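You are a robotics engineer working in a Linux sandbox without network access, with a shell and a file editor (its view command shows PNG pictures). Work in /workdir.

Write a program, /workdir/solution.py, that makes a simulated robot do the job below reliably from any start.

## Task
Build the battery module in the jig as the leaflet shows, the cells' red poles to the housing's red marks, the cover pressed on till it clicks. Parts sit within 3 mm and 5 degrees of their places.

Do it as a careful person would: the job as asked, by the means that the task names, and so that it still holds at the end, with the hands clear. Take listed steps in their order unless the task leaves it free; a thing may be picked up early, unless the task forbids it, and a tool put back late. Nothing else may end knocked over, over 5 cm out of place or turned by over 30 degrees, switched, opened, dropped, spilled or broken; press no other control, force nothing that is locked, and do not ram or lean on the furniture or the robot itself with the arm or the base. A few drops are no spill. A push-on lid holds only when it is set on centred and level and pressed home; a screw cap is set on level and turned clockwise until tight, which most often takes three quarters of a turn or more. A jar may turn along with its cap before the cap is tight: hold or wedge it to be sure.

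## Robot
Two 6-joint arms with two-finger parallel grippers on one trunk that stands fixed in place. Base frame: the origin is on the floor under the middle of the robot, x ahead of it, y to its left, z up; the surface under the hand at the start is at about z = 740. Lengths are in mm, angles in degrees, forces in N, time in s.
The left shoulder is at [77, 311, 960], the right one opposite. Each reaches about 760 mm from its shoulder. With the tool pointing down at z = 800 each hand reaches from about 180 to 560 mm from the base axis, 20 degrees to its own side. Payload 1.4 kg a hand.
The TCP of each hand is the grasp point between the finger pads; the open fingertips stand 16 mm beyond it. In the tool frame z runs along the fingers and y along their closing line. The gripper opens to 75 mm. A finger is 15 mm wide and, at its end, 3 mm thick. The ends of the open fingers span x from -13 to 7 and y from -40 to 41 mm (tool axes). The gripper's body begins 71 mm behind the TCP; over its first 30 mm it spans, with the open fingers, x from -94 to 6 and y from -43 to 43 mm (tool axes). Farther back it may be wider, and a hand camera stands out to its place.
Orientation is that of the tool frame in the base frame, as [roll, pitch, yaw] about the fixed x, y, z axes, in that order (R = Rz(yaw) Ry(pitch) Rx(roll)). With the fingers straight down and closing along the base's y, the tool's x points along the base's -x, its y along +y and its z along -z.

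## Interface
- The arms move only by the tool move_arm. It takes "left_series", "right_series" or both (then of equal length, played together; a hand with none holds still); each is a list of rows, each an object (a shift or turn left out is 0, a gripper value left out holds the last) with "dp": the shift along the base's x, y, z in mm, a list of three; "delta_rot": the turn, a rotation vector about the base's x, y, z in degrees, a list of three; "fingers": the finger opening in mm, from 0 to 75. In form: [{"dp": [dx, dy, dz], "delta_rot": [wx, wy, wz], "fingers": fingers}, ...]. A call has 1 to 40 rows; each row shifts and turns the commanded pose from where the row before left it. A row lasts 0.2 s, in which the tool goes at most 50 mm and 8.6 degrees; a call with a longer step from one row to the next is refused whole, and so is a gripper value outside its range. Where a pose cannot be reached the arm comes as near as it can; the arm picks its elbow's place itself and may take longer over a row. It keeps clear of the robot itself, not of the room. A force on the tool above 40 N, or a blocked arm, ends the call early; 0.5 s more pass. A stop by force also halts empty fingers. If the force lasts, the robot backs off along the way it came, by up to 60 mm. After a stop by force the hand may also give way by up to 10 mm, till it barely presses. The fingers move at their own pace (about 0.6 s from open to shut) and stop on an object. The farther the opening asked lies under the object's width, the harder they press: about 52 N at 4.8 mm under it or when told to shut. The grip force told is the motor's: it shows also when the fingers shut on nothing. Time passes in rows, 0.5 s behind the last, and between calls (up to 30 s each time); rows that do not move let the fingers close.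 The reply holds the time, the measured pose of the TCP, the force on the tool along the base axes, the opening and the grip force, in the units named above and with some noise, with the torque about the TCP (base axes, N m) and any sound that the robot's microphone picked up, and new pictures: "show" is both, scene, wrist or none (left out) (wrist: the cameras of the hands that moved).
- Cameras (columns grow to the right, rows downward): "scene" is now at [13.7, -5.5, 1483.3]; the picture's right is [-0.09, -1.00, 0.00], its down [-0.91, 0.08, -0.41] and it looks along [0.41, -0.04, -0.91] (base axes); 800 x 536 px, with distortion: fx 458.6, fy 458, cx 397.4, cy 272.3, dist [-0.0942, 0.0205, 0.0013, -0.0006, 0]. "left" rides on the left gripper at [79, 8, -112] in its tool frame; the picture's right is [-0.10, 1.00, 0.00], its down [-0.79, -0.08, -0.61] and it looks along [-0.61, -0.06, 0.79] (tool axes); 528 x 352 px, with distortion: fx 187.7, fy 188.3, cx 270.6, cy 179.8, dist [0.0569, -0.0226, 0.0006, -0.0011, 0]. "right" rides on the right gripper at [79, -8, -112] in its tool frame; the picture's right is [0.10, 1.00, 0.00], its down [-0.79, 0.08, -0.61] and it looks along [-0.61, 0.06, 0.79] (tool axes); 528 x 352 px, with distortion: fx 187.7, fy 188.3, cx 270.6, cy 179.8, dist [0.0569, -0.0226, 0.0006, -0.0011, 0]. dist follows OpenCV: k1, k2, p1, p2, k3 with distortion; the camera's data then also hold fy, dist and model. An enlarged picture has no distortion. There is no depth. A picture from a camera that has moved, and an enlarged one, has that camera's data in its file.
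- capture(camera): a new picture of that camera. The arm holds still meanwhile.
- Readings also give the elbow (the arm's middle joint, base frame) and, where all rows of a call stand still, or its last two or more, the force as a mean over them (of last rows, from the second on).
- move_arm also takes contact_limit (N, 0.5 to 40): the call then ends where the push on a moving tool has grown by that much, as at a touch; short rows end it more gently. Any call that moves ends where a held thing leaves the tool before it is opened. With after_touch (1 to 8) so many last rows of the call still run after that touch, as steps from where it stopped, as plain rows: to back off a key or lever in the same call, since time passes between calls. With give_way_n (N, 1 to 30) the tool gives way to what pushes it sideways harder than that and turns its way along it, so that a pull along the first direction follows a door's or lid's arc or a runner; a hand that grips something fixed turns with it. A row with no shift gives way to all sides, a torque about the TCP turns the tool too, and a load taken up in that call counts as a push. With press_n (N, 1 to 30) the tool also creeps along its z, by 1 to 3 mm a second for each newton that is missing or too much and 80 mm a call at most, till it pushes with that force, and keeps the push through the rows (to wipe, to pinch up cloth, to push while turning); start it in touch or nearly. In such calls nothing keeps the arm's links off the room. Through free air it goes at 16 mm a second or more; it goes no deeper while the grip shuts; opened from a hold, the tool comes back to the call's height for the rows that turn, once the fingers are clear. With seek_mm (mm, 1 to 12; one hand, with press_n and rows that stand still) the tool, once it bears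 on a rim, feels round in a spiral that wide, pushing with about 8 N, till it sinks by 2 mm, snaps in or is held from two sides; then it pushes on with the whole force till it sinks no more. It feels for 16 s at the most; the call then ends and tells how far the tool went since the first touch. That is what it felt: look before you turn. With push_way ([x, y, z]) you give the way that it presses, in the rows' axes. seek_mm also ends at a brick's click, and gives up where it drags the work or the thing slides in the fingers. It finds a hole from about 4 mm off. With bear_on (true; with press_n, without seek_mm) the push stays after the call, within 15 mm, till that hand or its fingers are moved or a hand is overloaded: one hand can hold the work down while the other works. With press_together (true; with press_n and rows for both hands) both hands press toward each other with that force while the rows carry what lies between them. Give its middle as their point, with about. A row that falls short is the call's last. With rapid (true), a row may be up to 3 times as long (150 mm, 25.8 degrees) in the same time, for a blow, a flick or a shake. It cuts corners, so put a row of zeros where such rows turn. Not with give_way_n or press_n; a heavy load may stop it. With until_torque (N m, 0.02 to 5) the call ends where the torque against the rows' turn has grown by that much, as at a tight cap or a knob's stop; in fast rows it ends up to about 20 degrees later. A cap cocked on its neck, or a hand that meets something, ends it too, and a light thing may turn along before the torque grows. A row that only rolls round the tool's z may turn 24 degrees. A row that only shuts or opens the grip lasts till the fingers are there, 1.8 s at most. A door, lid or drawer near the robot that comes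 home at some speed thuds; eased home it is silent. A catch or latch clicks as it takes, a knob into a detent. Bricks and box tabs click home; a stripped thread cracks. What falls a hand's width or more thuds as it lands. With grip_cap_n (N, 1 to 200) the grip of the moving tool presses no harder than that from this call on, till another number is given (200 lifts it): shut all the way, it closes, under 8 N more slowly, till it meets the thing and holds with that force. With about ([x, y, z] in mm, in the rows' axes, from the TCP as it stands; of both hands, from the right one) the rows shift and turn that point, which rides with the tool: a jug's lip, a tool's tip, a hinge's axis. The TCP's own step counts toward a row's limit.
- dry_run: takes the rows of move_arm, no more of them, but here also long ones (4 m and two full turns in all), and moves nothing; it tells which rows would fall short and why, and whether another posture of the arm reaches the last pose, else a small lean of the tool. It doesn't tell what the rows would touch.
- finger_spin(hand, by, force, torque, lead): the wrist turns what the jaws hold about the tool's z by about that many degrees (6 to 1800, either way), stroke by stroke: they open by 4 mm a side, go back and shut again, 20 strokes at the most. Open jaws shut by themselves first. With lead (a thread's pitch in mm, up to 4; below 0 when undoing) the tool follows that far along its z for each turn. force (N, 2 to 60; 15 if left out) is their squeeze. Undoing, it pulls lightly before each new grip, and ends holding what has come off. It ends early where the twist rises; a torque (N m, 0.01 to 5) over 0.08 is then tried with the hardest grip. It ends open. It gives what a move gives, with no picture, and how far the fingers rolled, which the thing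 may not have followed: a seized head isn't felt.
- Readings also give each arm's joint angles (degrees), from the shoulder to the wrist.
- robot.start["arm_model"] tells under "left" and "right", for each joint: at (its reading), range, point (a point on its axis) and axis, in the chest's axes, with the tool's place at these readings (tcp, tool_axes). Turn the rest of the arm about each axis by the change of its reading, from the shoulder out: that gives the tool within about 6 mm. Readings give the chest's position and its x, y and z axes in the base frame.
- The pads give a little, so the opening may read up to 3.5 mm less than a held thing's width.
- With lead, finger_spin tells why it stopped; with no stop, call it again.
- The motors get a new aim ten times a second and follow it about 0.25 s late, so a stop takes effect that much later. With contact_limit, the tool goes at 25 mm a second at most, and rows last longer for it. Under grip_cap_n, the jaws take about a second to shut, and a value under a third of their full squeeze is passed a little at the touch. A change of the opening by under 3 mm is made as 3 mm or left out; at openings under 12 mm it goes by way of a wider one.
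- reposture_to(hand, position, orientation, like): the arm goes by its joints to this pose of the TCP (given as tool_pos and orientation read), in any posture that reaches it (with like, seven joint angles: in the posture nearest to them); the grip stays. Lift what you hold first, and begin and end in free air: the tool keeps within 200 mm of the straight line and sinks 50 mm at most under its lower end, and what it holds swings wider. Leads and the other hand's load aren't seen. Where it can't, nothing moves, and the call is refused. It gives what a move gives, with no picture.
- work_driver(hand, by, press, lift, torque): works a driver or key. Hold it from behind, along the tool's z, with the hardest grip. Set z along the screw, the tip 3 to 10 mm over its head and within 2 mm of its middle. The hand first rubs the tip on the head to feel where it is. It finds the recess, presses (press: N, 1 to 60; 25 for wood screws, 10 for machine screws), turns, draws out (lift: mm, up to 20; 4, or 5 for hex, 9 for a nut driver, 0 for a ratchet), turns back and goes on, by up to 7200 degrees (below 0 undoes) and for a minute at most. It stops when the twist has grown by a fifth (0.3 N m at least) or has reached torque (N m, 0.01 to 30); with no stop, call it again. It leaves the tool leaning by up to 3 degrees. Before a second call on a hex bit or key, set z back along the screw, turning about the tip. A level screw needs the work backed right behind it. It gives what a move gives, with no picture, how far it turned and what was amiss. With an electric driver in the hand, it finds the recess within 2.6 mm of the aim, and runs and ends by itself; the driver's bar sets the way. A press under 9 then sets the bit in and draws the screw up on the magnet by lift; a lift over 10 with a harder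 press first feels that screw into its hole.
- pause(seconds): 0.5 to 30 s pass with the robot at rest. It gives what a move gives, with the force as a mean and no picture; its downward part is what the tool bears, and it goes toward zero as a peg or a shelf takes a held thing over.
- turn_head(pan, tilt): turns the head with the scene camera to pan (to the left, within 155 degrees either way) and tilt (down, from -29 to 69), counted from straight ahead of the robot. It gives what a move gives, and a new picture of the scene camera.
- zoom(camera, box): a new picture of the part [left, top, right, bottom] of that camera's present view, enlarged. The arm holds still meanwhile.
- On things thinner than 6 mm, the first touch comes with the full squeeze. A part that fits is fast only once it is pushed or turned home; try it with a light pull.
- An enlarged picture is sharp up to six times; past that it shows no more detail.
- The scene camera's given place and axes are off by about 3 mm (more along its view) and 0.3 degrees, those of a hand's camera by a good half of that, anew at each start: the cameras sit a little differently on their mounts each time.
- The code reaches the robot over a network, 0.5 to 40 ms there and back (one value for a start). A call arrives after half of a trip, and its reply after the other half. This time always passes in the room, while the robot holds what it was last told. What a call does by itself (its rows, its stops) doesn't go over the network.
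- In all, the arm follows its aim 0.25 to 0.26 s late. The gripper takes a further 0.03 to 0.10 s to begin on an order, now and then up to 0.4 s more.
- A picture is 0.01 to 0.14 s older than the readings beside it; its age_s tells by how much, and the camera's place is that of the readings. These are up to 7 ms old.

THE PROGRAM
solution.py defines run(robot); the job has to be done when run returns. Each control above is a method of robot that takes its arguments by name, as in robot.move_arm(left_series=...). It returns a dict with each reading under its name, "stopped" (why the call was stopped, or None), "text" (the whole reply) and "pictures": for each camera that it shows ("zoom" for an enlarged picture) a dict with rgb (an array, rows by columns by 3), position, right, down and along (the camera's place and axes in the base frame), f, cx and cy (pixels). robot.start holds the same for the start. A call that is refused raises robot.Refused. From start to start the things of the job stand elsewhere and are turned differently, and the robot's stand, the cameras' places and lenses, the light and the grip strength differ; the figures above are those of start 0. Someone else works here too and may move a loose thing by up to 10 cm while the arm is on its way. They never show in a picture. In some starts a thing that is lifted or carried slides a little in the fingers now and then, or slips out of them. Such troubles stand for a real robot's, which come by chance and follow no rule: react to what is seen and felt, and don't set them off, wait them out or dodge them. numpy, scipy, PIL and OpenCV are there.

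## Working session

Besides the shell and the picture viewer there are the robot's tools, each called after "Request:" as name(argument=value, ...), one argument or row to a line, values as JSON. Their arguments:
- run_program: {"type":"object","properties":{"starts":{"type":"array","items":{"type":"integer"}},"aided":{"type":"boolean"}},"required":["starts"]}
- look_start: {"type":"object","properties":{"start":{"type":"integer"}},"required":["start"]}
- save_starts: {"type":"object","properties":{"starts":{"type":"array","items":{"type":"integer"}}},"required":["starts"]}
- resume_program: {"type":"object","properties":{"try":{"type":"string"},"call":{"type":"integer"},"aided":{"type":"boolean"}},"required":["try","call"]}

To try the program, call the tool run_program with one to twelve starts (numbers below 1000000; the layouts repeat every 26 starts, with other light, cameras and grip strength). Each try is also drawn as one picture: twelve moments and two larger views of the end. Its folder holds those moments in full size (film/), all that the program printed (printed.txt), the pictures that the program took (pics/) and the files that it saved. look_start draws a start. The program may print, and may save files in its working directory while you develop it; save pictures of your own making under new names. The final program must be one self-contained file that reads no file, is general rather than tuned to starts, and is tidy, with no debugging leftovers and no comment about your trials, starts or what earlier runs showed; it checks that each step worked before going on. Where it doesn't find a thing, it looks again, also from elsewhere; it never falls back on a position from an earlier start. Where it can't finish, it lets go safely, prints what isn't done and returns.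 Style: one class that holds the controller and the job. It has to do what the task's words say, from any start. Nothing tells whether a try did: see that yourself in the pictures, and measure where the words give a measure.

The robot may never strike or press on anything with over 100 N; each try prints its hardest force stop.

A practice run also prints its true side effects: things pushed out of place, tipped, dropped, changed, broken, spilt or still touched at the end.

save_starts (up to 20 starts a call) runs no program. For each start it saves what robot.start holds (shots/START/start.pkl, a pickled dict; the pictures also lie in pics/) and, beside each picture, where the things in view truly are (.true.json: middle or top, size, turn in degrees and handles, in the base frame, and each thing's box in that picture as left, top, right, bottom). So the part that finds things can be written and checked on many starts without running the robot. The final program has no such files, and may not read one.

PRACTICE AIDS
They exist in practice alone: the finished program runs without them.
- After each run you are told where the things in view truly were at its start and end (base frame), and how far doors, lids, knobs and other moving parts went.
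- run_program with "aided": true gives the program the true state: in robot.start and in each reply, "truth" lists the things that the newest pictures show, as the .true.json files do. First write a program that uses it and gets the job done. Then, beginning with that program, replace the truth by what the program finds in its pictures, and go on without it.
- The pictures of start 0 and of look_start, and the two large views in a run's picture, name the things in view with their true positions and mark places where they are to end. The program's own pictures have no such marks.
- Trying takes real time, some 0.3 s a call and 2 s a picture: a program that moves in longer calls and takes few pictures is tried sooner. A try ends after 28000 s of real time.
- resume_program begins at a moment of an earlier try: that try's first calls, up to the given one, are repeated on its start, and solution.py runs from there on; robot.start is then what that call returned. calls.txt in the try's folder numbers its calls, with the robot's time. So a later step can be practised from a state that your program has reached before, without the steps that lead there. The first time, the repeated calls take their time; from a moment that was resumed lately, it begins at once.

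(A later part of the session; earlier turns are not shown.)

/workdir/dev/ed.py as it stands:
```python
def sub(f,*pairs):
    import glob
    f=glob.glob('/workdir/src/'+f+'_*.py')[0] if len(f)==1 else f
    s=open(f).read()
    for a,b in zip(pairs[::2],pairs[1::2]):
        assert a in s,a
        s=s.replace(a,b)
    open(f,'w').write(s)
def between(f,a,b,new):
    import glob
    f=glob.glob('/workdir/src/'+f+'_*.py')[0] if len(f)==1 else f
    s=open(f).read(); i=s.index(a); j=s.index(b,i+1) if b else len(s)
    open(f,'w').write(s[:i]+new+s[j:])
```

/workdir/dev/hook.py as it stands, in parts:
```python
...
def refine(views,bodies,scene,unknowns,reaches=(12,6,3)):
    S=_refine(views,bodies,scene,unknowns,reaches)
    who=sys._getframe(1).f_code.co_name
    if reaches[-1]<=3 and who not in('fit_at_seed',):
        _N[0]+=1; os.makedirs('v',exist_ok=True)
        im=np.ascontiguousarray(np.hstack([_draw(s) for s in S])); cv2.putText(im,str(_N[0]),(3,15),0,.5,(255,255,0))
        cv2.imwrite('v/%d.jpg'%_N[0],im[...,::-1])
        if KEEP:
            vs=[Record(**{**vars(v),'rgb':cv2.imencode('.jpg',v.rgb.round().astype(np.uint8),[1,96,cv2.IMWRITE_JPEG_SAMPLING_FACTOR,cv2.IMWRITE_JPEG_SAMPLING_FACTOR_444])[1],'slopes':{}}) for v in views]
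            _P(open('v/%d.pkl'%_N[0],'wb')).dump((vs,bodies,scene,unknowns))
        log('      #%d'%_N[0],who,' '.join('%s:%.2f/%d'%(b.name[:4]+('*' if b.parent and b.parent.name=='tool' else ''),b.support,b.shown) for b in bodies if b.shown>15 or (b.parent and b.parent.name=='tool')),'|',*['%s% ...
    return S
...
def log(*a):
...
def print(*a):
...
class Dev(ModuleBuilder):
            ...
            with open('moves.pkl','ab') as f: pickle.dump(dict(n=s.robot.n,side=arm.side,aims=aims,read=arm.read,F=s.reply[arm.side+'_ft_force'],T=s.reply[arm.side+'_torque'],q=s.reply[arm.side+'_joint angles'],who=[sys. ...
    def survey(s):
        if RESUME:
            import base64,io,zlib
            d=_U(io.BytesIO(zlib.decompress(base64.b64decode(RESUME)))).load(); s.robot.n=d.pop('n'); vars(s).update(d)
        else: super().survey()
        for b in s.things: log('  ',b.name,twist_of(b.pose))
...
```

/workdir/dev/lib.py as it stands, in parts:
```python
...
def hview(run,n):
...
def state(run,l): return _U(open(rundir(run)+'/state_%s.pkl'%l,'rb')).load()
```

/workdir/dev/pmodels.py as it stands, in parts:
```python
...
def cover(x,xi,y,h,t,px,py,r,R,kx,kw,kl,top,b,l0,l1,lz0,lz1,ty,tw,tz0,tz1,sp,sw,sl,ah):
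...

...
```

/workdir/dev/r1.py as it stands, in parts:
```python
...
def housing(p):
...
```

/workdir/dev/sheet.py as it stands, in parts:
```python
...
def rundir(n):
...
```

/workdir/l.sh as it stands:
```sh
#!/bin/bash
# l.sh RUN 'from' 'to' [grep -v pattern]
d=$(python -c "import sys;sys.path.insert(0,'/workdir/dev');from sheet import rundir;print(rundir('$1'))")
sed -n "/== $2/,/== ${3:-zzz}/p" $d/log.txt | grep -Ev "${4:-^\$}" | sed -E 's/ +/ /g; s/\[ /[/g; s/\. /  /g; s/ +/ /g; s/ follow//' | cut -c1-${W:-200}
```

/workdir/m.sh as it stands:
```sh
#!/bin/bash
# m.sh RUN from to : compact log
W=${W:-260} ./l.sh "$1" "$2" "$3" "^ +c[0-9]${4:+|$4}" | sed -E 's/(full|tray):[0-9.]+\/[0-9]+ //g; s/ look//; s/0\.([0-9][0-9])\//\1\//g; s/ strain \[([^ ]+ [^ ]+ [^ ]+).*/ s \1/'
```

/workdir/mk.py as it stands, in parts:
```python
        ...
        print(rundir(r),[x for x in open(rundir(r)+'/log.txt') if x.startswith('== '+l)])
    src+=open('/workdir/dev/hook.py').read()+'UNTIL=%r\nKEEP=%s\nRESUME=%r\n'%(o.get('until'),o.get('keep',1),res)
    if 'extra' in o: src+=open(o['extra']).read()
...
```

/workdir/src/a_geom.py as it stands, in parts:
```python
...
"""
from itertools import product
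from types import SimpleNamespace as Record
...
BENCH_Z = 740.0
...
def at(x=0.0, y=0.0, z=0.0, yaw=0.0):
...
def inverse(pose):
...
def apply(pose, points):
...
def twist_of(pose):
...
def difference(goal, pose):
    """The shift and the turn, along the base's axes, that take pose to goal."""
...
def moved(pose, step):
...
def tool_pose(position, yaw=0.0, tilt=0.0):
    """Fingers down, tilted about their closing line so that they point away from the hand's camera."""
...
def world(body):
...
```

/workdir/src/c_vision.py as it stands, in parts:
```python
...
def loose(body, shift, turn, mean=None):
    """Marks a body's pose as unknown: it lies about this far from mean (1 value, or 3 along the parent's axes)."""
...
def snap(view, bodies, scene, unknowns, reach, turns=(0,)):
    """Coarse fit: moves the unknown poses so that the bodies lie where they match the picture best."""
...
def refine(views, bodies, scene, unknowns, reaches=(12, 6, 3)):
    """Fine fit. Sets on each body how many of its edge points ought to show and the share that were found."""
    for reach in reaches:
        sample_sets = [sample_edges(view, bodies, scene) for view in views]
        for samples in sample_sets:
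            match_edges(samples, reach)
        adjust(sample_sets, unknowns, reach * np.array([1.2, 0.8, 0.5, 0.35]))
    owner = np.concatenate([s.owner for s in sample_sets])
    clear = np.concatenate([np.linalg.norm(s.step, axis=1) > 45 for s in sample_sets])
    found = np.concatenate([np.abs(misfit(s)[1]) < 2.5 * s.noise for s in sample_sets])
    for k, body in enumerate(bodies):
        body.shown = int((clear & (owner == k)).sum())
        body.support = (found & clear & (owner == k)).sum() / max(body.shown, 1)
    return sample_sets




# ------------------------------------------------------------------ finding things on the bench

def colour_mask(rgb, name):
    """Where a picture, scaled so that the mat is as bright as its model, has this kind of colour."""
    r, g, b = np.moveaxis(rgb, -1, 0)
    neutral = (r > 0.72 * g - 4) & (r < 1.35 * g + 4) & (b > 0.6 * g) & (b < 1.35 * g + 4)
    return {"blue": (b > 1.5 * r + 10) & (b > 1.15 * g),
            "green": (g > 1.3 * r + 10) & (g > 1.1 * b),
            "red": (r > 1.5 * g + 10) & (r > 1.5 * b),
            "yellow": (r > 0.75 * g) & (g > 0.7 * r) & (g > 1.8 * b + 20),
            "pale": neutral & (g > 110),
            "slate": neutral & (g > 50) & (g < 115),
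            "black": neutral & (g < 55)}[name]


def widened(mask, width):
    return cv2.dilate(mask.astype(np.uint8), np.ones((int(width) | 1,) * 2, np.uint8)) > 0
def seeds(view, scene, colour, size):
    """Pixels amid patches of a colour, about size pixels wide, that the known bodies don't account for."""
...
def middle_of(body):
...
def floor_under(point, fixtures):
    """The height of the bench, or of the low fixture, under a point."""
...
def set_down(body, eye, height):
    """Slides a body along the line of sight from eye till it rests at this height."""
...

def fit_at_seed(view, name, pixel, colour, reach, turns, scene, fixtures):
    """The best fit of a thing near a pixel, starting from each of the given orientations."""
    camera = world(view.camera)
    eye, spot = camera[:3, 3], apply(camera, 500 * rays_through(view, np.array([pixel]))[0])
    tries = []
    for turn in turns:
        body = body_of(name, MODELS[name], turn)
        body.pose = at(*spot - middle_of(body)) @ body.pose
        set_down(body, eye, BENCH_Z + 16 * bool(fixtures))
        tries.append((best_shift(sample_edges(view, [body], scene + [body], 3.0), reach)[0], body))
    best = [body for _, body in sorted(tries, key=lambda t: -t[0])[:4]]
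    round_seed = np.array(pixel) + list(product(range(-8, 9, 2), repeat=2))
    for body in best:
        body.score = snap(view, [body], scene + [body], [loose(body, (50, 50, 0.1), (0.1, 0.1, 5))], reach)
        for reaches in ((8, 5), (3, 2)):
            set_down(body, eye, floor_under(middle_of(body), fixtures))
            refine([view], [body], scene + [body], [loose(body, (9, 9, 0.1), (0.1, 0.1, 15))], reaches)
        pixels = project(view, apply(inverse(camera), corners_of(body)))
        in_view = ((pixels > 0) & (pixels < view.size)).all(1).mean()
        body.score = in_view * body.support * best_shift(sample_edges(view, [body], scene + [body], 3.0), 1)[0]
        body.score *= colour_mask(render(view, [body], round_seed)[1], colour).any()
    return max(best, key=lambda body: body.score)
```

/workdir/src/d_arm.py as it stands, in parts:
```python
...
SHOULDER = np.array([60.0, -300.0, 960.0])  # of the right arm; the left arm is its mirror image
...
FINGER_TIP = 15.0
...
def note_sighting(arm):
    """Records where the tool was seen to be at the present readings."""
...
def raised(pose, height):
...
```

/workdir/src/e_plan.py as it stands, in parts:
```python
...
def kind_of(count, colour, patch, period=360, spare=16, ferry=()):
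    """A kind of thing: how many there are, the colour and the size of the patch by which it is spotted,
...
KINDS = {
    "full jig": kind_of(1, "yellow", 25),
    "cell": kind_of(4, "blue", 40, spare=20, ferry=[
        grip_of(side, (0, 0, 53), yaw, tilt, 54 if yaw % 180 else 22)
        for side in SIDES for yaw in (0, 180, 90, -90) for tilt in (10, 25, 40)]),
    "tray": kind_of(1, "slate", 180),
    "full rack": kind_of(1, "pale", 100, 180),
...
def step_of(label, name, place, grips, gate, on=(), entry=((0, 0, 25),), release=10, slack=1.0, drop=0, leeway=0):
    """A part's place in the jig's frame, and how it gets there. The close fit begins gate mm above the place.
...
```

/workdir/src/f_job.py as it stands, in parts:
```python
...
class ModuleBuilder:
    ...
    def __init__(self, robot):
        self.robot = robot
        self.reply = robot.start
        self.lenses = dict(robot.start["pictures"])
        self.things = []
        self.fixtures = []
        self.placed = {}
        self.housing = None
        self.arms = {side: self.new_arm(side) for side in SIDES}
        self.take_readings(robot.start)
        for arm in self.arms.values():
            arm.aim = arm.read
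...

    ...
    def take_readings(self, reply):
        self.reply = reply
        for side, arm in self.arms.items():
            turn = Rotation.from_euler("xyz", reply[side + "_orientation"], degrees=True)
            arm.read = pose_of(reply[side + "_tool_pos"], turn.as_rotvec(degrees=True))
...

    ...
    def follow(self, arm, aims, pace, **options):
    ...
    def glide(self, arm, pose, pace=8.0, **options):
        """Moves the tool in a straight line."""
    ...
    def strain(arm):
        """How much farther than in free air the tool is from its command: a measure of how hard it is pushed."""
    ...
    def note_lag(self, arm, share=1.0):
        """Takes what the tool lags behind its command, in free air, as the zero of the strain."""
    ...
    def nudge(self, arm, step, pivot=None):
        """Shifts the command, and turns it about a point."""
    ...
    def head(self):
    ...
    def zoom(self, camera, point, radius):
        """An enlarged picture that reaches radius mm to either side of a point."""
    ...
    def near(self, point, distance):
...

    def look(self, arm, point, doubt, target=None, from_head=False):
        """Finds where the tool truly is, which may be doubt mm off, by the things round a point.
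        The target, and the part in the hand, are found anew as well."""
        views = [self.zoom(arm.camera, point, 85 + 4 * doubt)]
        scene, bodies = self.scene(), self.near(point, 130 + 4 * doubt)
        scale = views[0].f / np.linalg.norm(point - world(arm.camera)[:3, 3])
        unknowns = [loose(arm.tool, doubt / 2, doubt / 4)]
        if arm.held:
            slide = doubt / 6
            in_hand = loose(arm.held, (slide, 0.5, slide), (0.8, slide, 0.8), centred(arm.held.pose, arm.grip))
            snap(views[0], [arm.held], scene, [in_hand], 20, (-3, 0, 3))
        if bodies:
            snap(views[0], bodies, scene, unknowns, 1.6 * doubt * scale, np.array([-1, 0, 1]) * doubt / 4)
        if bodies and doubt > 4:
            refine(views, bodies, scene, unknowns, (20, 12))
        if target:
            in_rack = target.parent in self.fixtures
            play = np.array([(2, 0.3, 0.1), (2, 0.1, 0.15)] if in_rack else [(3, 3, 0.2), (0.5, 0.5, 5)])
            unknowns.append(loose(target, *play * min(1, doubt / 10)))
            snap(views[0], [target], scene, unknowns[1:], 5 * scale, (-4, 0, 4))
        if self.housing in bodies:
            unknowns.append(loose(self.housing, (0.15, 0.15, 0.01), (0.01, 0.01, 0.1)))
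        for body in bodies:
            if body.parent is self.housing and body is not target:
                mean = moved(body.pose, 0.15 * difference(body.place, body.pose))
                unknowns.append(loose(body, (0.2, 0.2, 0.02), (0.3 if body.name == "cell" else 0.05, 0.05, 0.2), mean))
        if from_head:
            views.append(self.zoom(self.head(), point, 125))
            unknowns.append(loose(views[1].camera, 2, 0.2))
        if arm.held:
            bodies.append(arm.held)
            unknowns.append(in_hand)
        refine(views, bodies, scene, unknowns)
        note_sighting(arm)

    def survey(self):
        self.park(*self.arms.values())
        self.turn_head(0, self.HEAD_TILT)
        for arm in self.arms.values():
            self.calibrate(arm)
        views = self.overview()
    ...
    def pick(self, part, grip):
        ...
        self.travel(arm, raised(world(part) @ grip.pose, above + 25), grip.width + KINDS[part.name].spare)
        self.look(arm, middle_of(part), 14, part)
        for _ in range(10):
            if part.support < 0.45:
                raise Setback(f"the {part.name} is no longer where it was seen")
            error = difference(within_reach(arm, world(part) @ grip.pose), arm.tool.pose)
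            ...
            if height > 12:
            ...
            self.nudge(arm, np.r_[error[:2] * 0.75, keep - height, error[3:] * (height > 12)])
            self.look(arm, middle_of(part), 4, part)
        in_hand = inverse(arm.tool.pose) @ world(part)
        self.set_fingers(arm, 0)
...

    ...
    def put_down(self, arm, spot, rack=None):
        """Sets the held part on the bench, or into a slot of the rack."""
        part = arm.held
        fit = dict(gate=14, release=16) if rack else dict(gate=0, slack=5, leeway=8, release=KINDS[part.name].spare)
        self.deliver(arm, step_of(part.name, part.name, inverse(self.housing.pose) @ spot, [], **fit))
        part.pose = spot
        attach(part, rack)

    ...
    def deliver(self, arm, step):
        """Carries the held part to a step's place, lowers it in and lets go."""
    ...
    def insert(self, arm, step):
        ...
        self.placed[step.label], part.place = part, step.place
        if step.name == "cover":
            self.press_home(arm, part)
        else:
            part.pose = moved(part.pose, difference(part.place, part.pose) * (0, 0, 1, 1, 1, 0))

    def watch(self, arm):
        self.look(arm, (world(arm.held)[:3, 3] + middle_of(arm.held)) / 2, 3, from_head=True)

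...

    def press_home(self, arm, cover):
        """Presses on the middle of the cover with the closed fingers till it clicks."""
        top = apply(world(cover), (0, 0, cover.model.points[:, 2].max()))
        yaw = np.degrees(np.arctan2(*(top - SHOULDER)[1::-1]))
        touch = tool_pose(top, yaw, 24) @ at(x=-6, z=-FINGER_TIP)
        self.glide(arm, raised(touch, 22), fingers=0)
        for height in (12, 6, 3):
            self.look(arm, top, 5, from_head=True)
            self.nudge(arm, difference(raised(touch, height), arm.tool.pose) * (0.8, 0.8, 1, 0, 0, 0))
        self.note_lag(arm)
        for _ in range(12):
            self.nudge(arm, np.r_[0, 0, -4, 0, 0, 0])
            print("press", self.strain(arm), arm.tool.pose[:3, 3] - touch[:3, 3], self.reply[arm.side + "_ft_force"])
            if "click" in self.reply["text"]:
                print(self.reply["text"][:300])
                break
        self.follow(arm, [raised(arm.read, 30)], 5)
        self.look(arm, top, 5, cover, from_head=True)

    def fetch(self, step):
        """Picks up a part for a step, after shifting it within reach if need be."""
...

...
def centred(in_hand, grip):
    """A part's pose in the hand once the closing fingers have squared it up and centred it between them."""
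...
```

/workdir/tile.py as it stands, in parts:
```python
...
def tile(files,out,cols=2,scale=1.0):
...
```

Request:
run_program(
  starts=[0,1,2,3],
)

```text
start 0: the program ran to its end; ended at 940 s after 1314 calls; force stops 1, the hardest at 44 N; side effects: none; picture: runs/022_start0/film.png
truly, at the start (base frame, mm): prismatic cell middle [519.0, 278.0, 783.0], turned -116.0 degrees; prismatic cell middle [395.0, 202.0, 783.0], turned -117.0 degrees; prismatic cell middle [371.0, 62.0, 783.0], turned -69.0 degrees; prismatic cell middle [461.0, 120.0, 783.0], turned -109.0 degrees; cell separator middle [620.0, 231.0, 777.0], turned -90.0 degrees; cell separator middle [620.0, 184.0, 777.0], turned -90.0 degrees; cell separator middle [620.0, 139.0, 777.0], turned -90.0 degrees; pole frame middle [630.0, -196.0, 746.0], turned -92.0 degrees; sense board middle [529.0, -245.0, 762.0], turned -90.0 degrees; bus bar middle [490.0, -237.0, 757.0], turned -91.0 degrees; bus bar middle [479.0, -295.0, 757.0], turned -90.0 degrees; bus bar middle [482.0, -361.0, 757.0], turned -93.0 degrees; red terminal pillar middle [529.0, -330.0, 764.0], turned -90.0 degrees; black terminal pillar middle [529.0, -380.0, 764.0], turned -90.0 degrees; vented cover middle [693.0, -406.0, 777.0], turned -74.0 degrees
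truly, at the end (base frame, mm): prismatic cell middle [516.0, -36.0, 795.0], turned 90.0 degrees; prismatic cell middle [516.0, -9.0, 795.0], turned -90.0 degrees; prismatic cell middle [516.0, -90.0, 795.0], turned 90.0 degrees; pole frame middle [515.0, -50.0, 830.0], turned -90.0 degrees; sense board middle [515.0, -50.0, 834.0], turned -90.0 degrees; bus bar middle [533.0, -23.0, 836.0], turned -93.0 degrees; bus bar middle [533.0, -77.0, 836.0], turned -89.0 degrees; bus bar middle [499.0, -49.0, 836.0], turned -90.0 degrees; red terminal pillar middle [499.0, -9.0, 844.0], turned 13.0 degrees; black terminal pillar middle [499.0, -90.0, 844.0], turned 9.0 degrees; vented cover middle [515.0, -50.0, 829.0], turned -90.0 degrees
press [ 0.   0.2  2.9  0.2 -0.2  0. ] [-3.5 -2.5 -0.5] [3.3, 2.7, 8.6]
press [-0.5  0.8  5.8  0.3 -0.4  0.1] [-4.  -1.9 -1.6] [-1.3, -0.6, 10.8]
press [ 0.2  0.8  8.7  0.4 -0.7  0. ] [-3.4 -2.  -2.6] [0.2, -1.2, 15.2]
press [-1.1  0.5 11.3  0.3 -0.5  0.1] [-4.7 -2.3 -4. ] [-1.5, -1.5, 19.3]
press [-1.3  0.8 14.5  0.4 -0.7  0.1] [-4.9 -2.  -4.8] [-3.5, -1.7, 22.6]
press [-1.2  0.3 17.4  0.5 -0.8  0. ] [-4.8 -2.5 -5.9] [-8.6, -4.8, 25.3]
press [-1.8  0.1 18.   0.4 -0.6  0.1] [-5.4 -2.7 -9.3] [-6.3, -3.4, 28.0]
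press [-2.3 -1.1 19.5  0.3 -0.5  0. ] [ -5.9  -3.9 -11.8] [-8.5, -4.1, 29.7]
press [-3.5 -0.9 21.6  0.3 -0.4  0. ] [ -7.1  -3.7 -13.7] [-8.1, -4.2, 32.6]
cover: the right arm stopped: stopped in row 2 (right hand): the force on the tool passed its limit at 44 N (the readings are from after the stop); the commanded pose is now the measured one
cover: no cover is in sight
cover: no cover is in sight
Not done:

start 1: the program ran to its end; ended at 655 s after 956 calls; force stops 0; side effects: none; picture: runs/022_start1/film.png
truly, at the start (base frame, mm): prismatic cell middle [392.0, 166.0, 783.0], turned -67.0 degrees; prismatic cell middle [470.0, 215.0, 783.0], turned -82.0 degrees; prismatic cell middle [501.0, 146.0, 783.0], turned -83.0 degrees; prismatic cell middle [390.0, 14.0, 783.0], turned -122.0 degrees; cell separator middle [620.0, 231.0, 777.0], turned -90.0 degrees; cell separator middle [620.0, 184.0, 777.0], turned -90.0 degrees; cell separator middle [620.0, 139.0, 777.0], turned -90.0 degrees; pole frame middle [625.0, -158.0, 746.0], turned -93.0 degrees; sense board middle [529.0, -245.0, 762.0], turned -90.0 degrees; bus bar middle [495.0, -229.0, 757.0], turned -98.0 degrees; bus bar middle [479.0, -295.0, 757.0], turned -90.0 degrees; bus bar middle [489.0, -361.0, 757.0], turned -109.0 degrees; red terminal pillar middle [529.0, -330.0, 764.0], turned -90.0 degrees; black terminal pillar middle [529.0, -380.0, 764.0], turned -90.0 degrees; vented cover middle [753.0, -309.0, 777.0], turned -65.0 degrees
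truly, at the end (base frame, mm): prismatic cell middle [516.0, -91.0, 795.0], turned 90.0 degrees; prismatic cell middle [515.0, -64.0, 795.0], turned -90.0 degrees; prismatic cell middle [516.0, -37.0, 795.0], turned 90.0 degrees; prismatic cell middle [516.0, -10.0, 795.0], turned -90.0 degrees; cell separator middle [515.0, -50.0, 793.0], turned -90.0 degrees; cell separator middle [516.0, -23.0, 793.0], turned -90.0 degrees; pole frame middle [516.0, -50.0, 830.0], turned -89.0 degrees; sense board middle [539.0, -245.0, 758.0], turned -90.0 degrees; bus bar middle [495.0, -229.0, 757.0], turned -98.0 degrees; bus bar middle [479.0, -295.0, 757.0], turned -90.0 degrees; bus bar middle [489.0, -361.0, 757.0], turned -109.0 degrees; red terminal pillar middle [529.0, -330.0, 764.0], turned -90.0 degrees; black terminal pillar middle [529.0, -380.0, 764.0], turned -90.0 degrees; vented cover middle [753.0, -309.0, 777.0], turned -65.0 degrees
board: the board is no longer where it was seen
board: no board is in sight
board: no board is in sight
Not done: board, bar 1, bar 3, bar 2, red pillar, black pillar, cover

start 2: the program ran to its end; ended at 1034 s after 1483 calls; force stops 1, the hardest at 43 N; side effects: none; picture: runs/022_start2/film.png
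truly, at the start (base frame, mm): prismatic cell middle [487.0, 331.0, 783.0], turned -64.0 degrees; prismatic cell middle [497.0, 231.0, 783.0], turned -109.0 degrees; prismatic cell middle [409.0, 177.0, 783.0], turned -66.0 degrees; prismatic cell middle [533.0, 121.0, 783.0], turned -96.0 degrees; cell separator middle [620.0, 231.0, 777.0], turned -90.0 degrees; cell separator middle [620.0, 184.0, 777.0], turned -90.0 degrees; cell separator middle [620.0, 139.0, 777.0], turned -90.0 degrees; pole frame middle [626.0, -174.0, 746.0], turned -100.0 degrees; sense board middle [529.0, -245.0, 762.0], turned -90.0 degrees; bus bar middle [487.0, -235.0, 757.0], turned -93.0 degrees; bus bar middle [481.0, -300.0, 757.0], turned -91.0 degrees; bus bar middle [493.0, -364.0, 757.0], turned -82.0 degrees; red terminal pillar middle [529.0, -330.0, 764.0], turned -90.0 degrees; black terminal pillar middle [529.0, -380.0, 764.0], turned -90.0 degrees; vented cover middle [713.0, -345.0, 777.0], turned -85.0 degrees; four-cell housing middle [515.0, -50.0, 799.0], turned -90.0 degrees
truly, at the end (base frame, mm): prismatic cell middle [516.0, -64.0, 795.0], turned -91.0 degrees; prismatic cell middle [516.0, -36.0, 795.0], turned 90.0 degrees; prismatic cell middle [516.0, -10.0, 795.0], turned -90.0 degrees; prismatic cell middle [516.0, -90.0, 795.0], turned 90.0 degrees; cell separator middle [516.0, -77.0, 793.0], turned -90.0 degrees; cell separator middle [515.0, -50.0, 793.0], turned -89.0 degrees; cell separator middle [516.0, -23.0, 793.0], turned -90.0 degrees; pole frame middle [515.0, -51.0, 830.0], turned -90.0 degrees; sense board middle [516.0, -50.0, 834.0], turned -90.0 degrees; bus bar middle [533.0, -24.0, 836.0], turned -90.0 degrees; bus bar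 middle [533.0, -77.0, 836.0], turned -90.0 degrees; bus bar middle [499.0, -49.0, 836.0], turned -90.0 degrees; red terminal pillar middle [499.0, -10.0, 844.0], turned 13.0 degrees; black terminal pillar middle [499.0, -91.0, 844.0], turned -2.0 degrees; vented cover middle [515.0, -50.0, 829.0], turned -90.0 degrees
separator 1: the separator is no longer where it was seen
press [ 0.  -0.1  3.   0.1 -0.2  0. ] [-3.3 -1.6  0.5] [5.5, 2.2, 7.5]
press [ 0.   0.   6.   0.3 -0.5  0.1] [-3.2 -1.4 -0.3] [2.9, 1.6, 12.0]
press [ 0.6  0.4  8.6  0.4 -0.7  0.1] [-2.5 -1.  -1.6] [-2.6, 0.1, 14.0]
press [-0.5 -0.3 11.4  0.3 -0.5  0.1] [-3.6 -1.6 -2.8] [-2.3, 0.1, 19.7]
press [-0.6 -0.5 14.8  0.4 -0.7  0.1] [-3.6 -1.8 -3.3] [-3.2, -0.5, 21.6]
press [-0.7 -0.3 17.1  0.3 -0.6  0.1] [-3.7 -1.6 -5. ] [-8.2, -4.6, 26.3]
press [-1.4 -0.4 18.2  0.3 -0.5  0.2] [-4.3 -1.7 -7.8] [-5.9, -3.1, 27.0]
press [-2.6 -0.8 19.   0.2 -0.4  0.1] [ -5.4  -2.  -10.9] [-9.3, -4.0, 29.5]
press [-3.  -1.6 21.7  0.2 -0.4  0.1] [ -5.7  -2.8 -12.2] [-6.6, -3.2, 34.0]
cover: the right arm stopped: stopped in row 2 (right hand): the force on the tool passed its limit at 43 N (the readings are from after the stop); the commanded pose is now the measured one
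cover: no cover is in sight
cover: no cover is in sight
Not done:

start 3: the program ran to its end; ended at 662 s after 853 calls; force stops 0; side effects: none; picture: runs/022_start3/film.png
truly, at the start (base frame, mm): prismatic cell middle [398.0, 251.0, 783.0], turned -103.0 degrees; prismatic cell middle [515.0, 261.0, 783.0], turned -90.0 degrees; prismatic cell middle [470.0, 163.0, 783.0], turned -91.0 degrees; prismatic cell middle [524.0, 98.0, 783.0], turned -112.0 degrees; cell separator middle [620.0, 231.0, 777.0], turned -90.0 degrees; cell separator middle [620.0, 184.0, 777.0], turned -90.0 degrees; cell separator middle [620.0, 139.0, 777.0], turned -90.0 degrees; pole frame middle [640.0, -271.0, 746.0], turned -74.0 degrees; sense board middle [529.0, -245.0, 762.0], turned -90.0 degrees; bus bar middle [485.0, -223.0, 757.0], turned -95.0 degrees; bus bar middle [491.0, -297.0, 757.0], turned -80.0 degrees; bus bar middle [490.0, -358.0, 757.0], turned -99.0 degrees; red terminal pillar middle [529.0, -330.0, 764.0], turned -90.0 degrees; black terminal pillar middle [529.0, -380.0, 764.0], turned -90.0 degrees; vented cover middle [655.0, -429.0, 777.0], turned -72.0 degrees
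truly, at the end (base frame, mm): prismatic cell middle [515.0, -37.0, 795.0], turned 90.0 degrees; prismatic cell middle [515.0, -64.0, 795.0], turned -90.0 degrees; prismatic cell middle [515.0, -91.0, 795.0], turned 90.0 degrees; prismatic cell middle [515.0, -10.0, 795.0], turned -90.0 degrees; cell separator middle [514.0, -77.0, 793.0], turned -90.0 degrees; cell separator middle [515.0, -51.0, 793.0], turned -90.0 degrees; pole frame middle [516.0, -50.0, 830.0], turned -90.0 degrees; sense board middle [529.0, -245.0, 762.0], turned -90.0 degrees; bus bar middle [485.0, -223.0, 757.0], turned -95.0 degrees; bus bar middle [491.0, -297.0, 757.0], turned -80.0 degrees; bus bar middle [490.0, -358.0, 757.0], turned -99.0 degrees; red terminal pillar middle [529.0, -330.0, 764.0], turned -90.0 degrees; black terminal pillar middle [529.0, -380.0, 764.0], turned -90.0 degrees; vented cover middle [655.0, -429.0, 777.0], turned -72.0 degrees
separator 1: the separator is no longer where it was seen
board: the board is no longer where it was seen
board: the board is no longer where it was seen
board: the board is no longer where it was seen
Not done: board, bar 1, bar 3, bar 2, red pillar, black pillar, cover
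```

```bash
cd /workdir; grep -h "^real" runs/022_*/log.txt; for s in 0 2; do grep -iE "click|sound|heard|microph" runs/022_start$s/log.txt | cut -c1-250; done; ./m.sh 22_0 cover zzz '#' | grep -v press | tail -14;  ./m.sh 22_2 cover zzz '#' | grep -v press | tail -11; ls runs/022_start0; grep -h -c reach runs/022_*/log.txt
```

```text
real 1992.0047335624695
real 1213.2417814731598
real 2083.8176929950714
real 1102.0403826236725
     c1301 follow nudge r 2 [510.4 -51.4 880.2] F [-1.5 -1.5 19.3] w 0.0 36.8  heard: snap
     c1470 follow nudge r 2 [514.7 -59.  876.1] F [-2.3  0.1 19.7] w 0.0 41.8  heard: snap
 lower [-0.2 0.3 -26 -0.1 0.5 0.1] over -42.0 s 0.9 -1.3 0.9
 lower [-0.4 0.3 -22.5 -0.2 0.6 0.1] over -45.5 s 0.7 -1.5 1.6
 lower [0.1 0.7 -19 -0.1 0.5 0.1] over -49.0 s 0.3 -1.6 1.6
 lower [-0.8 0 -15.6 -0.1 0.5 0.1] over -52.4 s 1 -1.1 1.6
 lower [0.3 1 -11.5 0 0.5 0.2] over -56.5 s 0.5 -2.1 0.5
 lower [-0.2 0.6 -7.7 0 0.5 0.2] over -60.3 s 0.9 -1.9 1.4
 lower [-0 0.6 -4.3 -0.1 0.7 0.1] over -63.7 s 0.5 -2.1 1.4
 lower [-0.4 0 -1.5 -0.1 0.6 0.1] over -66.5 s 1 -2.1 2.2
 placed [-0.1 0 1.3 0.1 0.2 0.5] 0.882960413080895
cover: the right arm stopped: stopped in row 2 (right hand): the force on the tool passed its limit at 44 N (the readings are from after the stop); the commanded pose is now the measured one
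cover: no cover is in sight
cover: no cover is in sight
Not done: 
real 1992.0047335624695
 lower [1.1 -0.4 -13 0.7 -0.3 -0.1] over -55.0 s -1 1.7 -0.3
 lower [0.2 0.3 -8.8 0.6 -0.3 0.1] over -59.2 s -0.7 1.4 0.5
 lower [-0.6 0.1 -4 0.6 -0.1 0.1] over -64.0 s 0 1.3 0.2
 lower [-0.2 -0.1 -1.2 0.5 -0.1 0 ] over -66.8 s -0.3 1.8 1
 lower [-0.4 -0.2 -0.9 0.4 -0.2 0 ] over -67.1 s 0.3 1.6 2.8
 placed [-0.2 0.5 0.9 0.1 0.4 -0.1] 0.8381112984822934
cover: the right arm stopped: stopped in row 2 (right hand): the force on the tool passed its limit at 43 N (the readings are from after the stop); the commanded pose is now the measured one
cover: no cover is in sight
cover: no cover is in sight
Not done: 
real 2083.8176929950714
calls.txt
film
film.png
log.txt
moves.pkl
pics
printed.txt
solution.py
state_bar1.pkl
state_bar2.pkl
state_bar3.pkl
state_blackpillar.pkl
state_board.pkl
state_cell1.pkl
state_cell2.pkl
state_cell3.pkl
state_cell4.pkl
state_cover.pkl
state_frame.pkl
state_redpillar.pkl
state_separator1.pkl
state_separator2.pkl
state_separator3.pkl
v
0
0
2
0
```

```bash
cd /workdir && for s in 1 3; do ./m.sh 22_$s board zzz confirm | sed -E 's/(sepa|cell|hous|cove|red |blac):[0-9.]+\/[0-9]+ //g' | head -12; done;  for s in 2 3; do ./m.sh 22_$s 'separator 1' zzz confirm | grep -B5 -m1 "no longer"; done
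```

```text
== board call 923 t 1157
 #317 bar:87/128 boar:59/51 | tool[-0.7 8.1 2.3 0.6 -0 0.4] boar[4.6 1.6 0.1 -0.6 0.2 -0.5]
 approach [9.9 -7.2 -45 -1 -0.4 -1.4]
 #318 bar:52/67 boar:55/55 | tool[1.5 -1.6 -1.4 -0.9 0.1 -0.2] boar[0.7 1.1 0 0.2 0.1 0.1]
 approach [-2 -1.8 -12.5 1.1 1.1 0.2]
 #319 bar:57/77 boar:55/56 | boar[1.1 0.6 0 0.3 0.1 0.8]
 approach [-0.6 2.7 -6.6 1.2 0.6 1.5]
 #320 bar:59/79 boar:21/53 | tool[0.3 -2.1 1 0.1 -0.1 -0.2] boar[1.9 -1.4 -0 -0 0 1.9]
board: the board is no longer where it was seen
board: no board is in sight
board: no board is in sight
Not done: board, bar 1, bar 3, bar 2, red pillar, black pillar, cover
== board call 814 t 1044
 #290 bar:80/79 bar:02/48 bar:91/89 boar:52/94 | tool[-5.5 -5.5 2.1 0.2 -0.3 0 ] boar[4.1 1.7 0.2 -0 0.6 -0 ]
 approach [13.2 6.7 -41.9 0 -0.3 -0.7]
 #291 bar:71/97 bar:93/118 boar:34/142 | tool[-0.6 -1.3 -0.4 0.6 0.5 0.2] boar[1.5 -0.6 0 -0.1 -0.1 -0 ]
board: the board is no longer where it was seen
 #299 bar:80/84 bar:00/36 bar:84/89 boar:49/96 | tool[1.2 -0.8 -0.1 -0.6 -0.6 -0.5] boar[3.2 1.7 0.3 -0.7 0.5 -1.1]
 approach [5.7 2.2 -43 -0 0.1 -2.1]
 #300 bar:73/95 bar:93/138 boar:38/136 | tool[-1.3 0.5 0.5 0.7 0.2 0.6] boar[2.2 -1.2 0 -0 -0.1 -0.3]
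board: the board is no longer where it was seen
 #308 bar:83/81 bar:03/38 bar:88/89 boar:58/92 | tool[0.4 -0.4 -0.3 -0.7 0.1 -0.5] boar[3.1 1.5 0.4 -0.4 0.3 -0.8]
 approach [8 1.5 -40.3 0 -0.9 -2 ]
 #309 bar:75/93 bar:91/125 boar:37/143 | tool[-0.4 0.5 -0.1 0.5 0.3 0.4] boar[1.2 -0.7 0.1 -0.1 -0.1 -0.8]
 #174 sepa:80/35 sepa:22/54 sepa:13/63 | tool[0.3 1 -2.1 -0.9 0.9 -0.7] sepa[-0.2 0.1 0 1.7 0 -0 ]
 approach [3.4 -3.6 -42.6 2.2 -1.6 0.8]
 #175 sepa:62/37 sepa:14/57 sepa:06/35 | tool[0.7 2.5 0.3 0 -0 0.2] sepa[0.6 0.1 -0 1.2 -0 0 ]
 approach [-1.7 -2.5 -23.1 2.4 0.5 0.4]
 #176 sepa:41/37 sepa:16/58 sepa:13/31 | sepa[0.1 0.1 0 2.6 -0 0 ]
separator 1: the separator is no longer where it was seen
 #175 sepa:80/51 sepa:28/60 sepa:06/33 | tool[1.1 2.2 -0.3 0.1 -0 0.4]
 approach [-1.9 -1.3 -22.1 0.9 0.2 0.5]
 #176 sepa:53/40 sepa:50/46 sepa:35/23 | tool[-0.5 -0.1 -0.4 0.2 0.1 -0.1] sepa[-0.1 0.1 -0 1.4 -0 0 ]
 approach [0.1 -1.3 -4.2 0.9 -0.2 0.2]
 #177 sepa:26/42 sepa:39/46 sepa:29/21 | sepa[-0.1 -0 -0 2.2 0 -0 ]
separator 1: the separator is no longer where it was seen
```

```bash
cd /workdir && python - <<'E'
import sys; sys.path.insert(0,'dev')
from sheet import *
tile([rundir(r)+'/v/%d.jpg'%n for r,n in (('22_1',317),('22_1',319),('22_3',290),('22_3',291),('22_2',176),('22_3',177))],'pics/a.png',3,1.0)
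E
grep -h "  board\|  bar\|  tray" runs/022_start[13]/log.txt
```

```text
   tray [ 506. -299.  748.    0.    0.    0.]
   bar [ 490.3 -365.   748.    -0.    -0.   -19.3]
   bar [ 480.  -299.1  748.1   -0.    -0.     0. ]
   board [ 535.  -251.6  748.1   -0.2   -0.    -0.1]
   tray [ 494.6 -292.5  747.9   -0.2    0.9 -179.9]
   bar [ 480.4 -294.7  747.9    0.     0.     9.9]
   bar [ 475.4 -351.8  754.3    0.    -0.    -9.2]
   bar [ 474.4 -220.3  748.6   -0.    -0.    -4.9]
   board [ 522.9 -245.1  748.3   -0.     0.    -0.3]
```

View /workdir/pics/a.png

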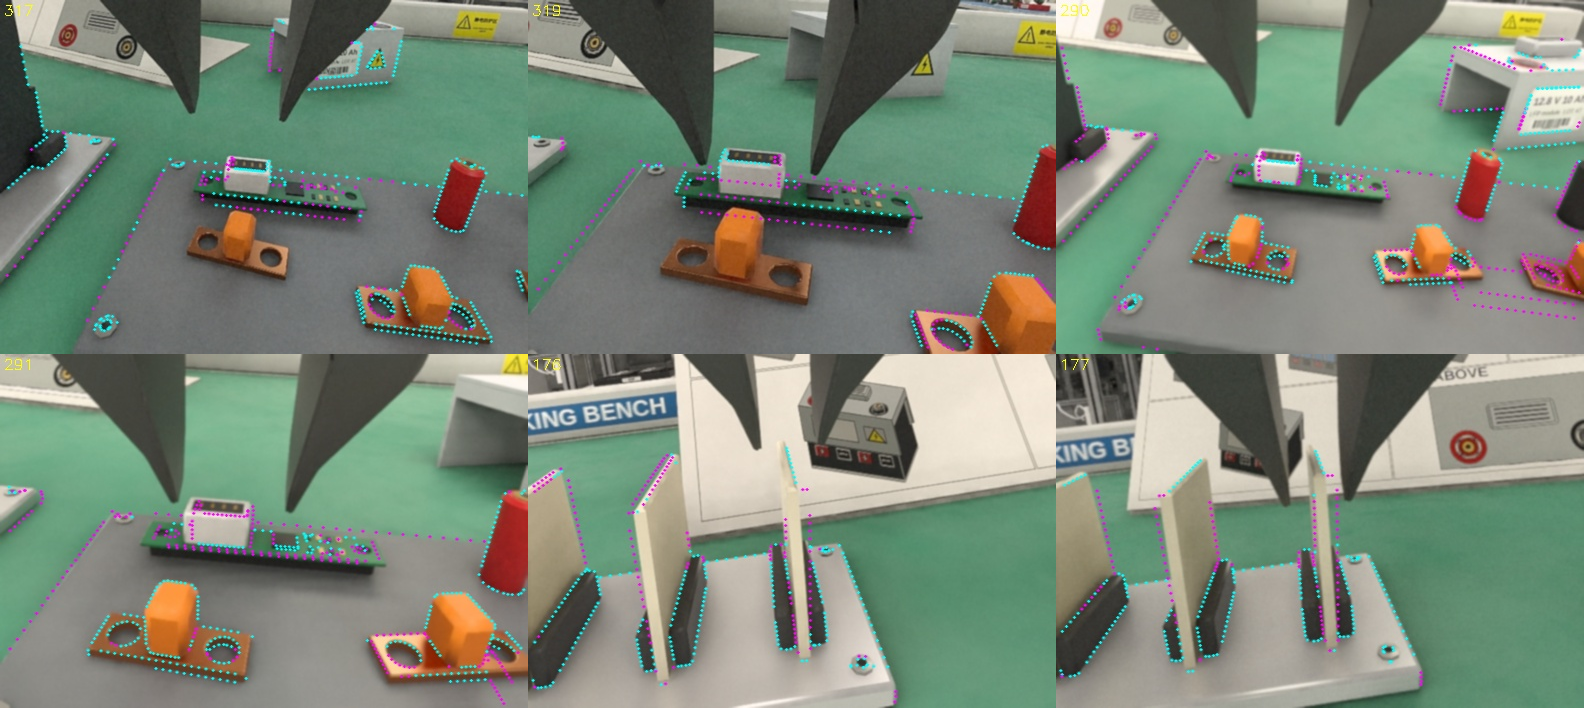

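```bash
cd /workdir && python - <<'E'
import sys; sys.path.insert(0,'dev')
from ed import *
sub('e','"tray": kind_of(1, "slate", 180)','"tray": kind_of(1, "slate", 180, 180)')
sub('c',"            set_down(body, eye, floor_under(middle_of(body), fixtures))\n","            settle(body, eye, fixtures)\n",
"def fit_at_seed",'''def settle(body, eye, fixtures):
    """Slides a body along the line of sight from eye onto the first surface that would bear it."""
    for height in BENCH_Z + np.array([15, 8, 0]):
        set_down(body, eye, height)
        if floor_under(middle_of(body), fixtures) > height - 2:
            return


def fit_at_seed''')
between('f',"    def look(","    def survey",'''    def look(self, arm, point, doubt, target=None, from_head=False):
        """Finds where the tool truly is, which may be doubt mm off, by the things round a point.
        The target, or the part in the hand, is found anew as well."""
        views = [self.zoom(arm.camera, point, 85 + 4 * doubt)]
        scene, bodies = self.scene(), self.near(point, 130 + 4 * doubt)
        scale = views[0].f / np.linalg.norm(point - world(arm.camera)[:3, 3])
        unknowns = [loose(arm.tool, doubt / 2, doubt / 4)]
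        if bodies:
            snap(views[0], bodies, scene, unknowns, 1.6 * doubt * scale, np.array([-1, 0, 1]) * doubt / 4)
        if bodies and doubt > 4:
            refine(views, bodies, scene, unknowns, (20, 12))
        if from_head:
            views.append(self.zoom(self.head(), point, 125))
            unknowns.append(loose(views[1].camera, 2, 0.2))
        part = arm.held or target
        others = [body for body in bodies if body is not part]
        unknowns += [self.play_of(body) for body in others if body not in self.fixtures]
        if arm.held:
            slide = doubt / 6
            unknowns.append(loose(part, (slide, 0.5, slide), (0.8, slide, 0.8), centred(part.pose, arm.grip)))
        elif target:
            unknowns.append(loose(part, np.array([0.3, 0.3, 0.15]) * doubt, np.array([0.03, 0.03, 0.4]) * doubt))
        if part:
            refit(views, others + [part], scene, unknowns, (3 + 0.4 * doubt) * scale)
        elif others:
            refine(views, others, scene, unknowns)
        note_sighting(arm)

    def play_of(self, body):
        """How far a thing that stands by may turn out to be from where it was last seen."""
        if body is self.housing:
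            return loose(body, (0.15, 0.15, 0.01), (0.01, 0.01, 0.1))
        if body.parent is self.housing:
            mean = moved(body.pose, 0.15 * difference(body.place, body.pose))
            return loose(body, (0.2, 0.2, 0.02), (0.3 if body.name == "cell" else 0.05, 0.05, 0.2), mean)
        if body.parent:
            return loose(body, (0.7, 0.1, 0.02), (0.7, 0.02, 0.05))
        return loose(body, (0.5, 0.5, 0.05), (0.05, 0.05, 0.7))

''')
sub('c',"""    return sample_sets



""",'''    return sample_sets


def refit(views, bodies, scene, unknowns, reach):
    """A fine fit that also tries whether the last body, with the last unknown, has moved by up to reach pixels."""
    part, start = bodies[-1], [unknown.body.pose for unknown in unknowns]
    outcomes = []
    for search in (False, True):
        for unknown, pose in zip(unknowns, start):
            unknown.body.pose = pose
        if search:
            snap(views[0], [part], scene, unknowns[-1:], reach, (-4, 0, 4))
        refine(views, bodies, scene, unknowns, (12, 6, 4))
        outcomes.append((part.support - 0.08 * search, [unknown.body.pose for unknown in unknowns]))
        if part.support > 0.78:
            break
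    for unknown, pose in zip(unknowns, max(outcomes, key=lambda outcome: outcome[0])[1]):
        unknown.body.pose = pose
    refine(views, bodies, scene, unknowns, (3,))

''')
sub('f',"""        self.look(arm, middle_of(part), 14, part)
        for _ in range(10):
            if part.support < 0.45:
""","""        target = None if part.parent else part
        self.look(arm, middle_of(part), 14, target, from_head=True)
        for _ in range(10):
            if (part.parent or part).support < 0.45:
""","""            self.look(arm, middle_of(part), 4, part)
        in_hand""","""            self.look(arm, middle_of(part), 4, target)
        in_hand""",
"""        self.reply = reply
""","""        self.reply = reply
        self.clicked |= bool(re.search(r"heard:.*(snap|click)", reply.get("text", "")))
""","""        self.housing = None
""","""        self.housing = None
        self.clicked = False
""","""        part = arm.held
        self.deliver(arm, step)
""","""        part, self.clicked = arm.held, False
        self.deliver(arm, step)
""",'''        if step.name == "cover":
            self.press_home(arm, part)
        else:
            part.pose = moved(part.pose, difference(part.place, part.pose) * (0, 0, 1, 1, 1, 0))
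''','''        part.pose = moved(part.pose, difference(part.place, part.pose) * (0, 0, 1, 1, 1, 0))
        if step.name == "cover" and not self.clicked:
            self.press_home(arm, part)
''',"""        fit = dict(gate=14, release=16) if rack else dict(gate=0, slack=5, leeway=8, release=KINDS[part.name].spare)
        self.deliver(arm, step_of(part.name, part.name, inverse(self.housing.pose) @ spot, [], **fit))
""","""        gate, slack, leeway = (14, 1.2, 1) if rack else (0, 5, 8)
        self.deliver(arm, step_of(part.name, part.name, inverse(self.housing.pose) @ spot, [], gate,
                                  release=KINDS[part.name].spare, slack=slack, leeway=leeway))
""")
between('f',"    def press_home","    def fetch",'''    def press_home(self, arm, cover):
        """Presses on the middle of the cover with the closed fingers till it clicks."""
        top = apply(world(cover), (4, 0, cover.model.points[:, 2].max()))
        yaw = np.degrees(np.arctan2(*(top - SHOULDER)[1::-1]))
        touch = tool_pose(top, yaw, 24) @ at(x=-6, z=-FINGER_TIP)
        self.glide(arm, raised(touch, 22), fingers=0)
        for _ in range(8):
            self.look(arm, top, 5, from_head=True)
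            error = difference(touch, arm.tool.pose)
            if error[2] > -7 and np.linalg.norm(error[:2]) < 1.5:
                break
            self.nudge(arm, np.r_[0.75 * error[:2], 0.6 * (error[2] + 2), 0, 0, 0])
        self.note_lag(arm)
        while not self.clicked and self.reply[arm.side + "_ft_force"][2] < 32 and self.strain(arm)[2] < 35:
            self.follow(arm, [raised(arm.aim, -3)], 1.5)
            print("   press", self.strain(arm), arm.tool.pose[:3, 3] - touch[:3, 3], self.reply[arm.side + "_ft_force"])
        print("clicked", self.clicked, self.reply[arm.side + "_ft_force"])
        self.follow(arm, [raised(arm.read, 30)], 5)

''')
sub('a',"from itertools import product","import re\nfrom itertools import product")
sub('dev/hook.py',"""if u.body.name!='scene' and""","""if u.body.name!='scene' and (u.body.name in('tool','housing') or u is unknowns[-1]) and""","log('      #%d'%_N[0],who,","log('      #%d'%_N[0],who.replace('refit','look'),")
E
cat > dev/t.py <<'E'
from lib import *
S=state('22_1','cell1'); v=hview('22_1',7); sc=[b for b in S['things'] if b.name not in('bar','board')]
k=KINDS['bar']; scale=v.f/900
for px in seeds(v,sc,'red',20*scale):
    b=fit_at_seed(v,'bar',px,'red',scale*(8+.3*41),[at(yaw=y) for y in range(-90,90,15)],sc,S['fixtures']); print(px,twist_of(b.pose),b.score,b.support)
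sc=[b for b in S['things'] if b.name not in('board',)]
for px in seeds(v,sc,'pale',18*scale):
    b=fit_at_seed(v,'board',px,'pale',scale*(8+.3*84),[at(yaw=y) for y in range(-180,180,15)],sc,S['fixtures']); print(px,twist_of(b.pose),b.score,b.support)
E
python dev/t.py; grep confirm runs/022_start1/log.txt | head -16 | cut -c1-100
```

```text
(np.float64(470.0), np.float64(294.0)) [ 480.14 -299.04  748.     -0.01   -0.01    0.42] 0.3596456987517221 0.7142857142857143
(np.float64(542.0), np.float64(282.0)) [ 490.18 -364.98  748.     -0.     -0.01  -19.28] 0.36648043245077133 0.75
(np.float64(396.0), np.float64(278.0)) [ 496.03 -232.52  748.     -0.02    0.    -12.46] 0.15281283042647623 0.45454545454545453
(np.float64(154.0), np.float64(76.0)) [766.67 -15.14 740.    -0.    -0.    56.63] 0.008515435457229615 0.1
(np.float64(276.0), np.float64(122.0)) [ 690.51 -117.89  740.     -0.     -0.    -35.74] 0.0 0.2777777777777778
(np.float64(258.0), np.float64(120.0)) [706.29 -89.89 740.01   0.04  -0.02 155.6 ] 0.15574681262175244 0.4166666666666667
(np.float64(240.0), np.float64(118.0)) [704.72 -87.99 740.     0.03   0.   165.9 ] 0.15249814409198184 0.48484848484848486
(np.float64(390.0), np.float64(244.0)) [ 530.25 -249.31  755.      0.01   -0.01    0.3 ] 0.5759163694595223 0.8507462686567164
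(np.float64(222.0), np.float64(116.0)) [706.52 -89.94 740.01   0.03  -0.03 154.87] 0.1457017378227131 0.40540540540540543
(np.float64(320.0), np.float64(26.0)) [ 859.3  -190.54  740.     -0.01   -0.01  151.86] 0.06472762553922591 0.3225806451612903
(np.float64(294.0), np.float64(118.0)) [ 664.92 -147.74  740.01   -0.01   -0.    151.48] 0.0 0.2916666666666667
(np.float64(204.0), np.float64(114.0)) [704.12 -76.5  740.     0.01   0.   -36.21] 0.1364319920539856 0.38235294117647056
(np.float64(288.0), np.float64(136.0)) [ 657.12 -147.38  740.      0.      0.     -7.64] 0.22763633065753514 0.5555555555555556
(np.float64(318.0), np.float64(44.0)) [ 808.37 -171.75  740.     -0.     -0.   -103.6 ] 0.0 0.36538461538461536
(np.float64(408.0), np.float64(242.0)) [ 530.25 -249.31  755.      0.02   -0.01    0.31] 0.5739458399032479 0.8507462686567164
(np.float64(318.0), np.float64(8.0)) [ 894.52 -206.16  740.      0.     -0.     89.59] 0.00910177578528722 0.2222222222222222
(np.float64(144.0), np.float64(374.0)) [ 433.32    6.51  740.      0.     -0.   -130.01] 0.0 0.2222222222222222
      #3 confirm full:0.89/562 |
      #4 confirm cell:0.87/167 | cell[ 0.6  0.2  0.   0.  -0.1  0.1]
      #5 confirm cell:0.82/125 |
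      #6 confirm cell:0.83/166 |
      #7 confirm cell:0.80/177 |
      #8 confirm tray:0.58/238 |
      #9 confirm full:0.53/462 |
      #10 confirm cove:0.91/704 |
      #11 confirm fram:0.93/232 |
      #12 confirm red :1.00/53 | red [-0.1 -0.  -0.  -0.  -0.   4. ]
      #13 confirm blac:1.00/55 | blac[ 0.2 -0.1 -0.   0.  -0.   5.9]
      #14 confirm bar:0.90/97 |
      #15 confirm bar:0.81/107 |
      #16 confirm boar:0.99/106 | boar[ 0.1 -0.   0.  -0.2 -0.  -0.8]
      #321 confirm cove:0.91/709 |
      #322 confirm red :1.00/54 | red [ 0.   0.  -0.   0.  -0.   4.3]
```

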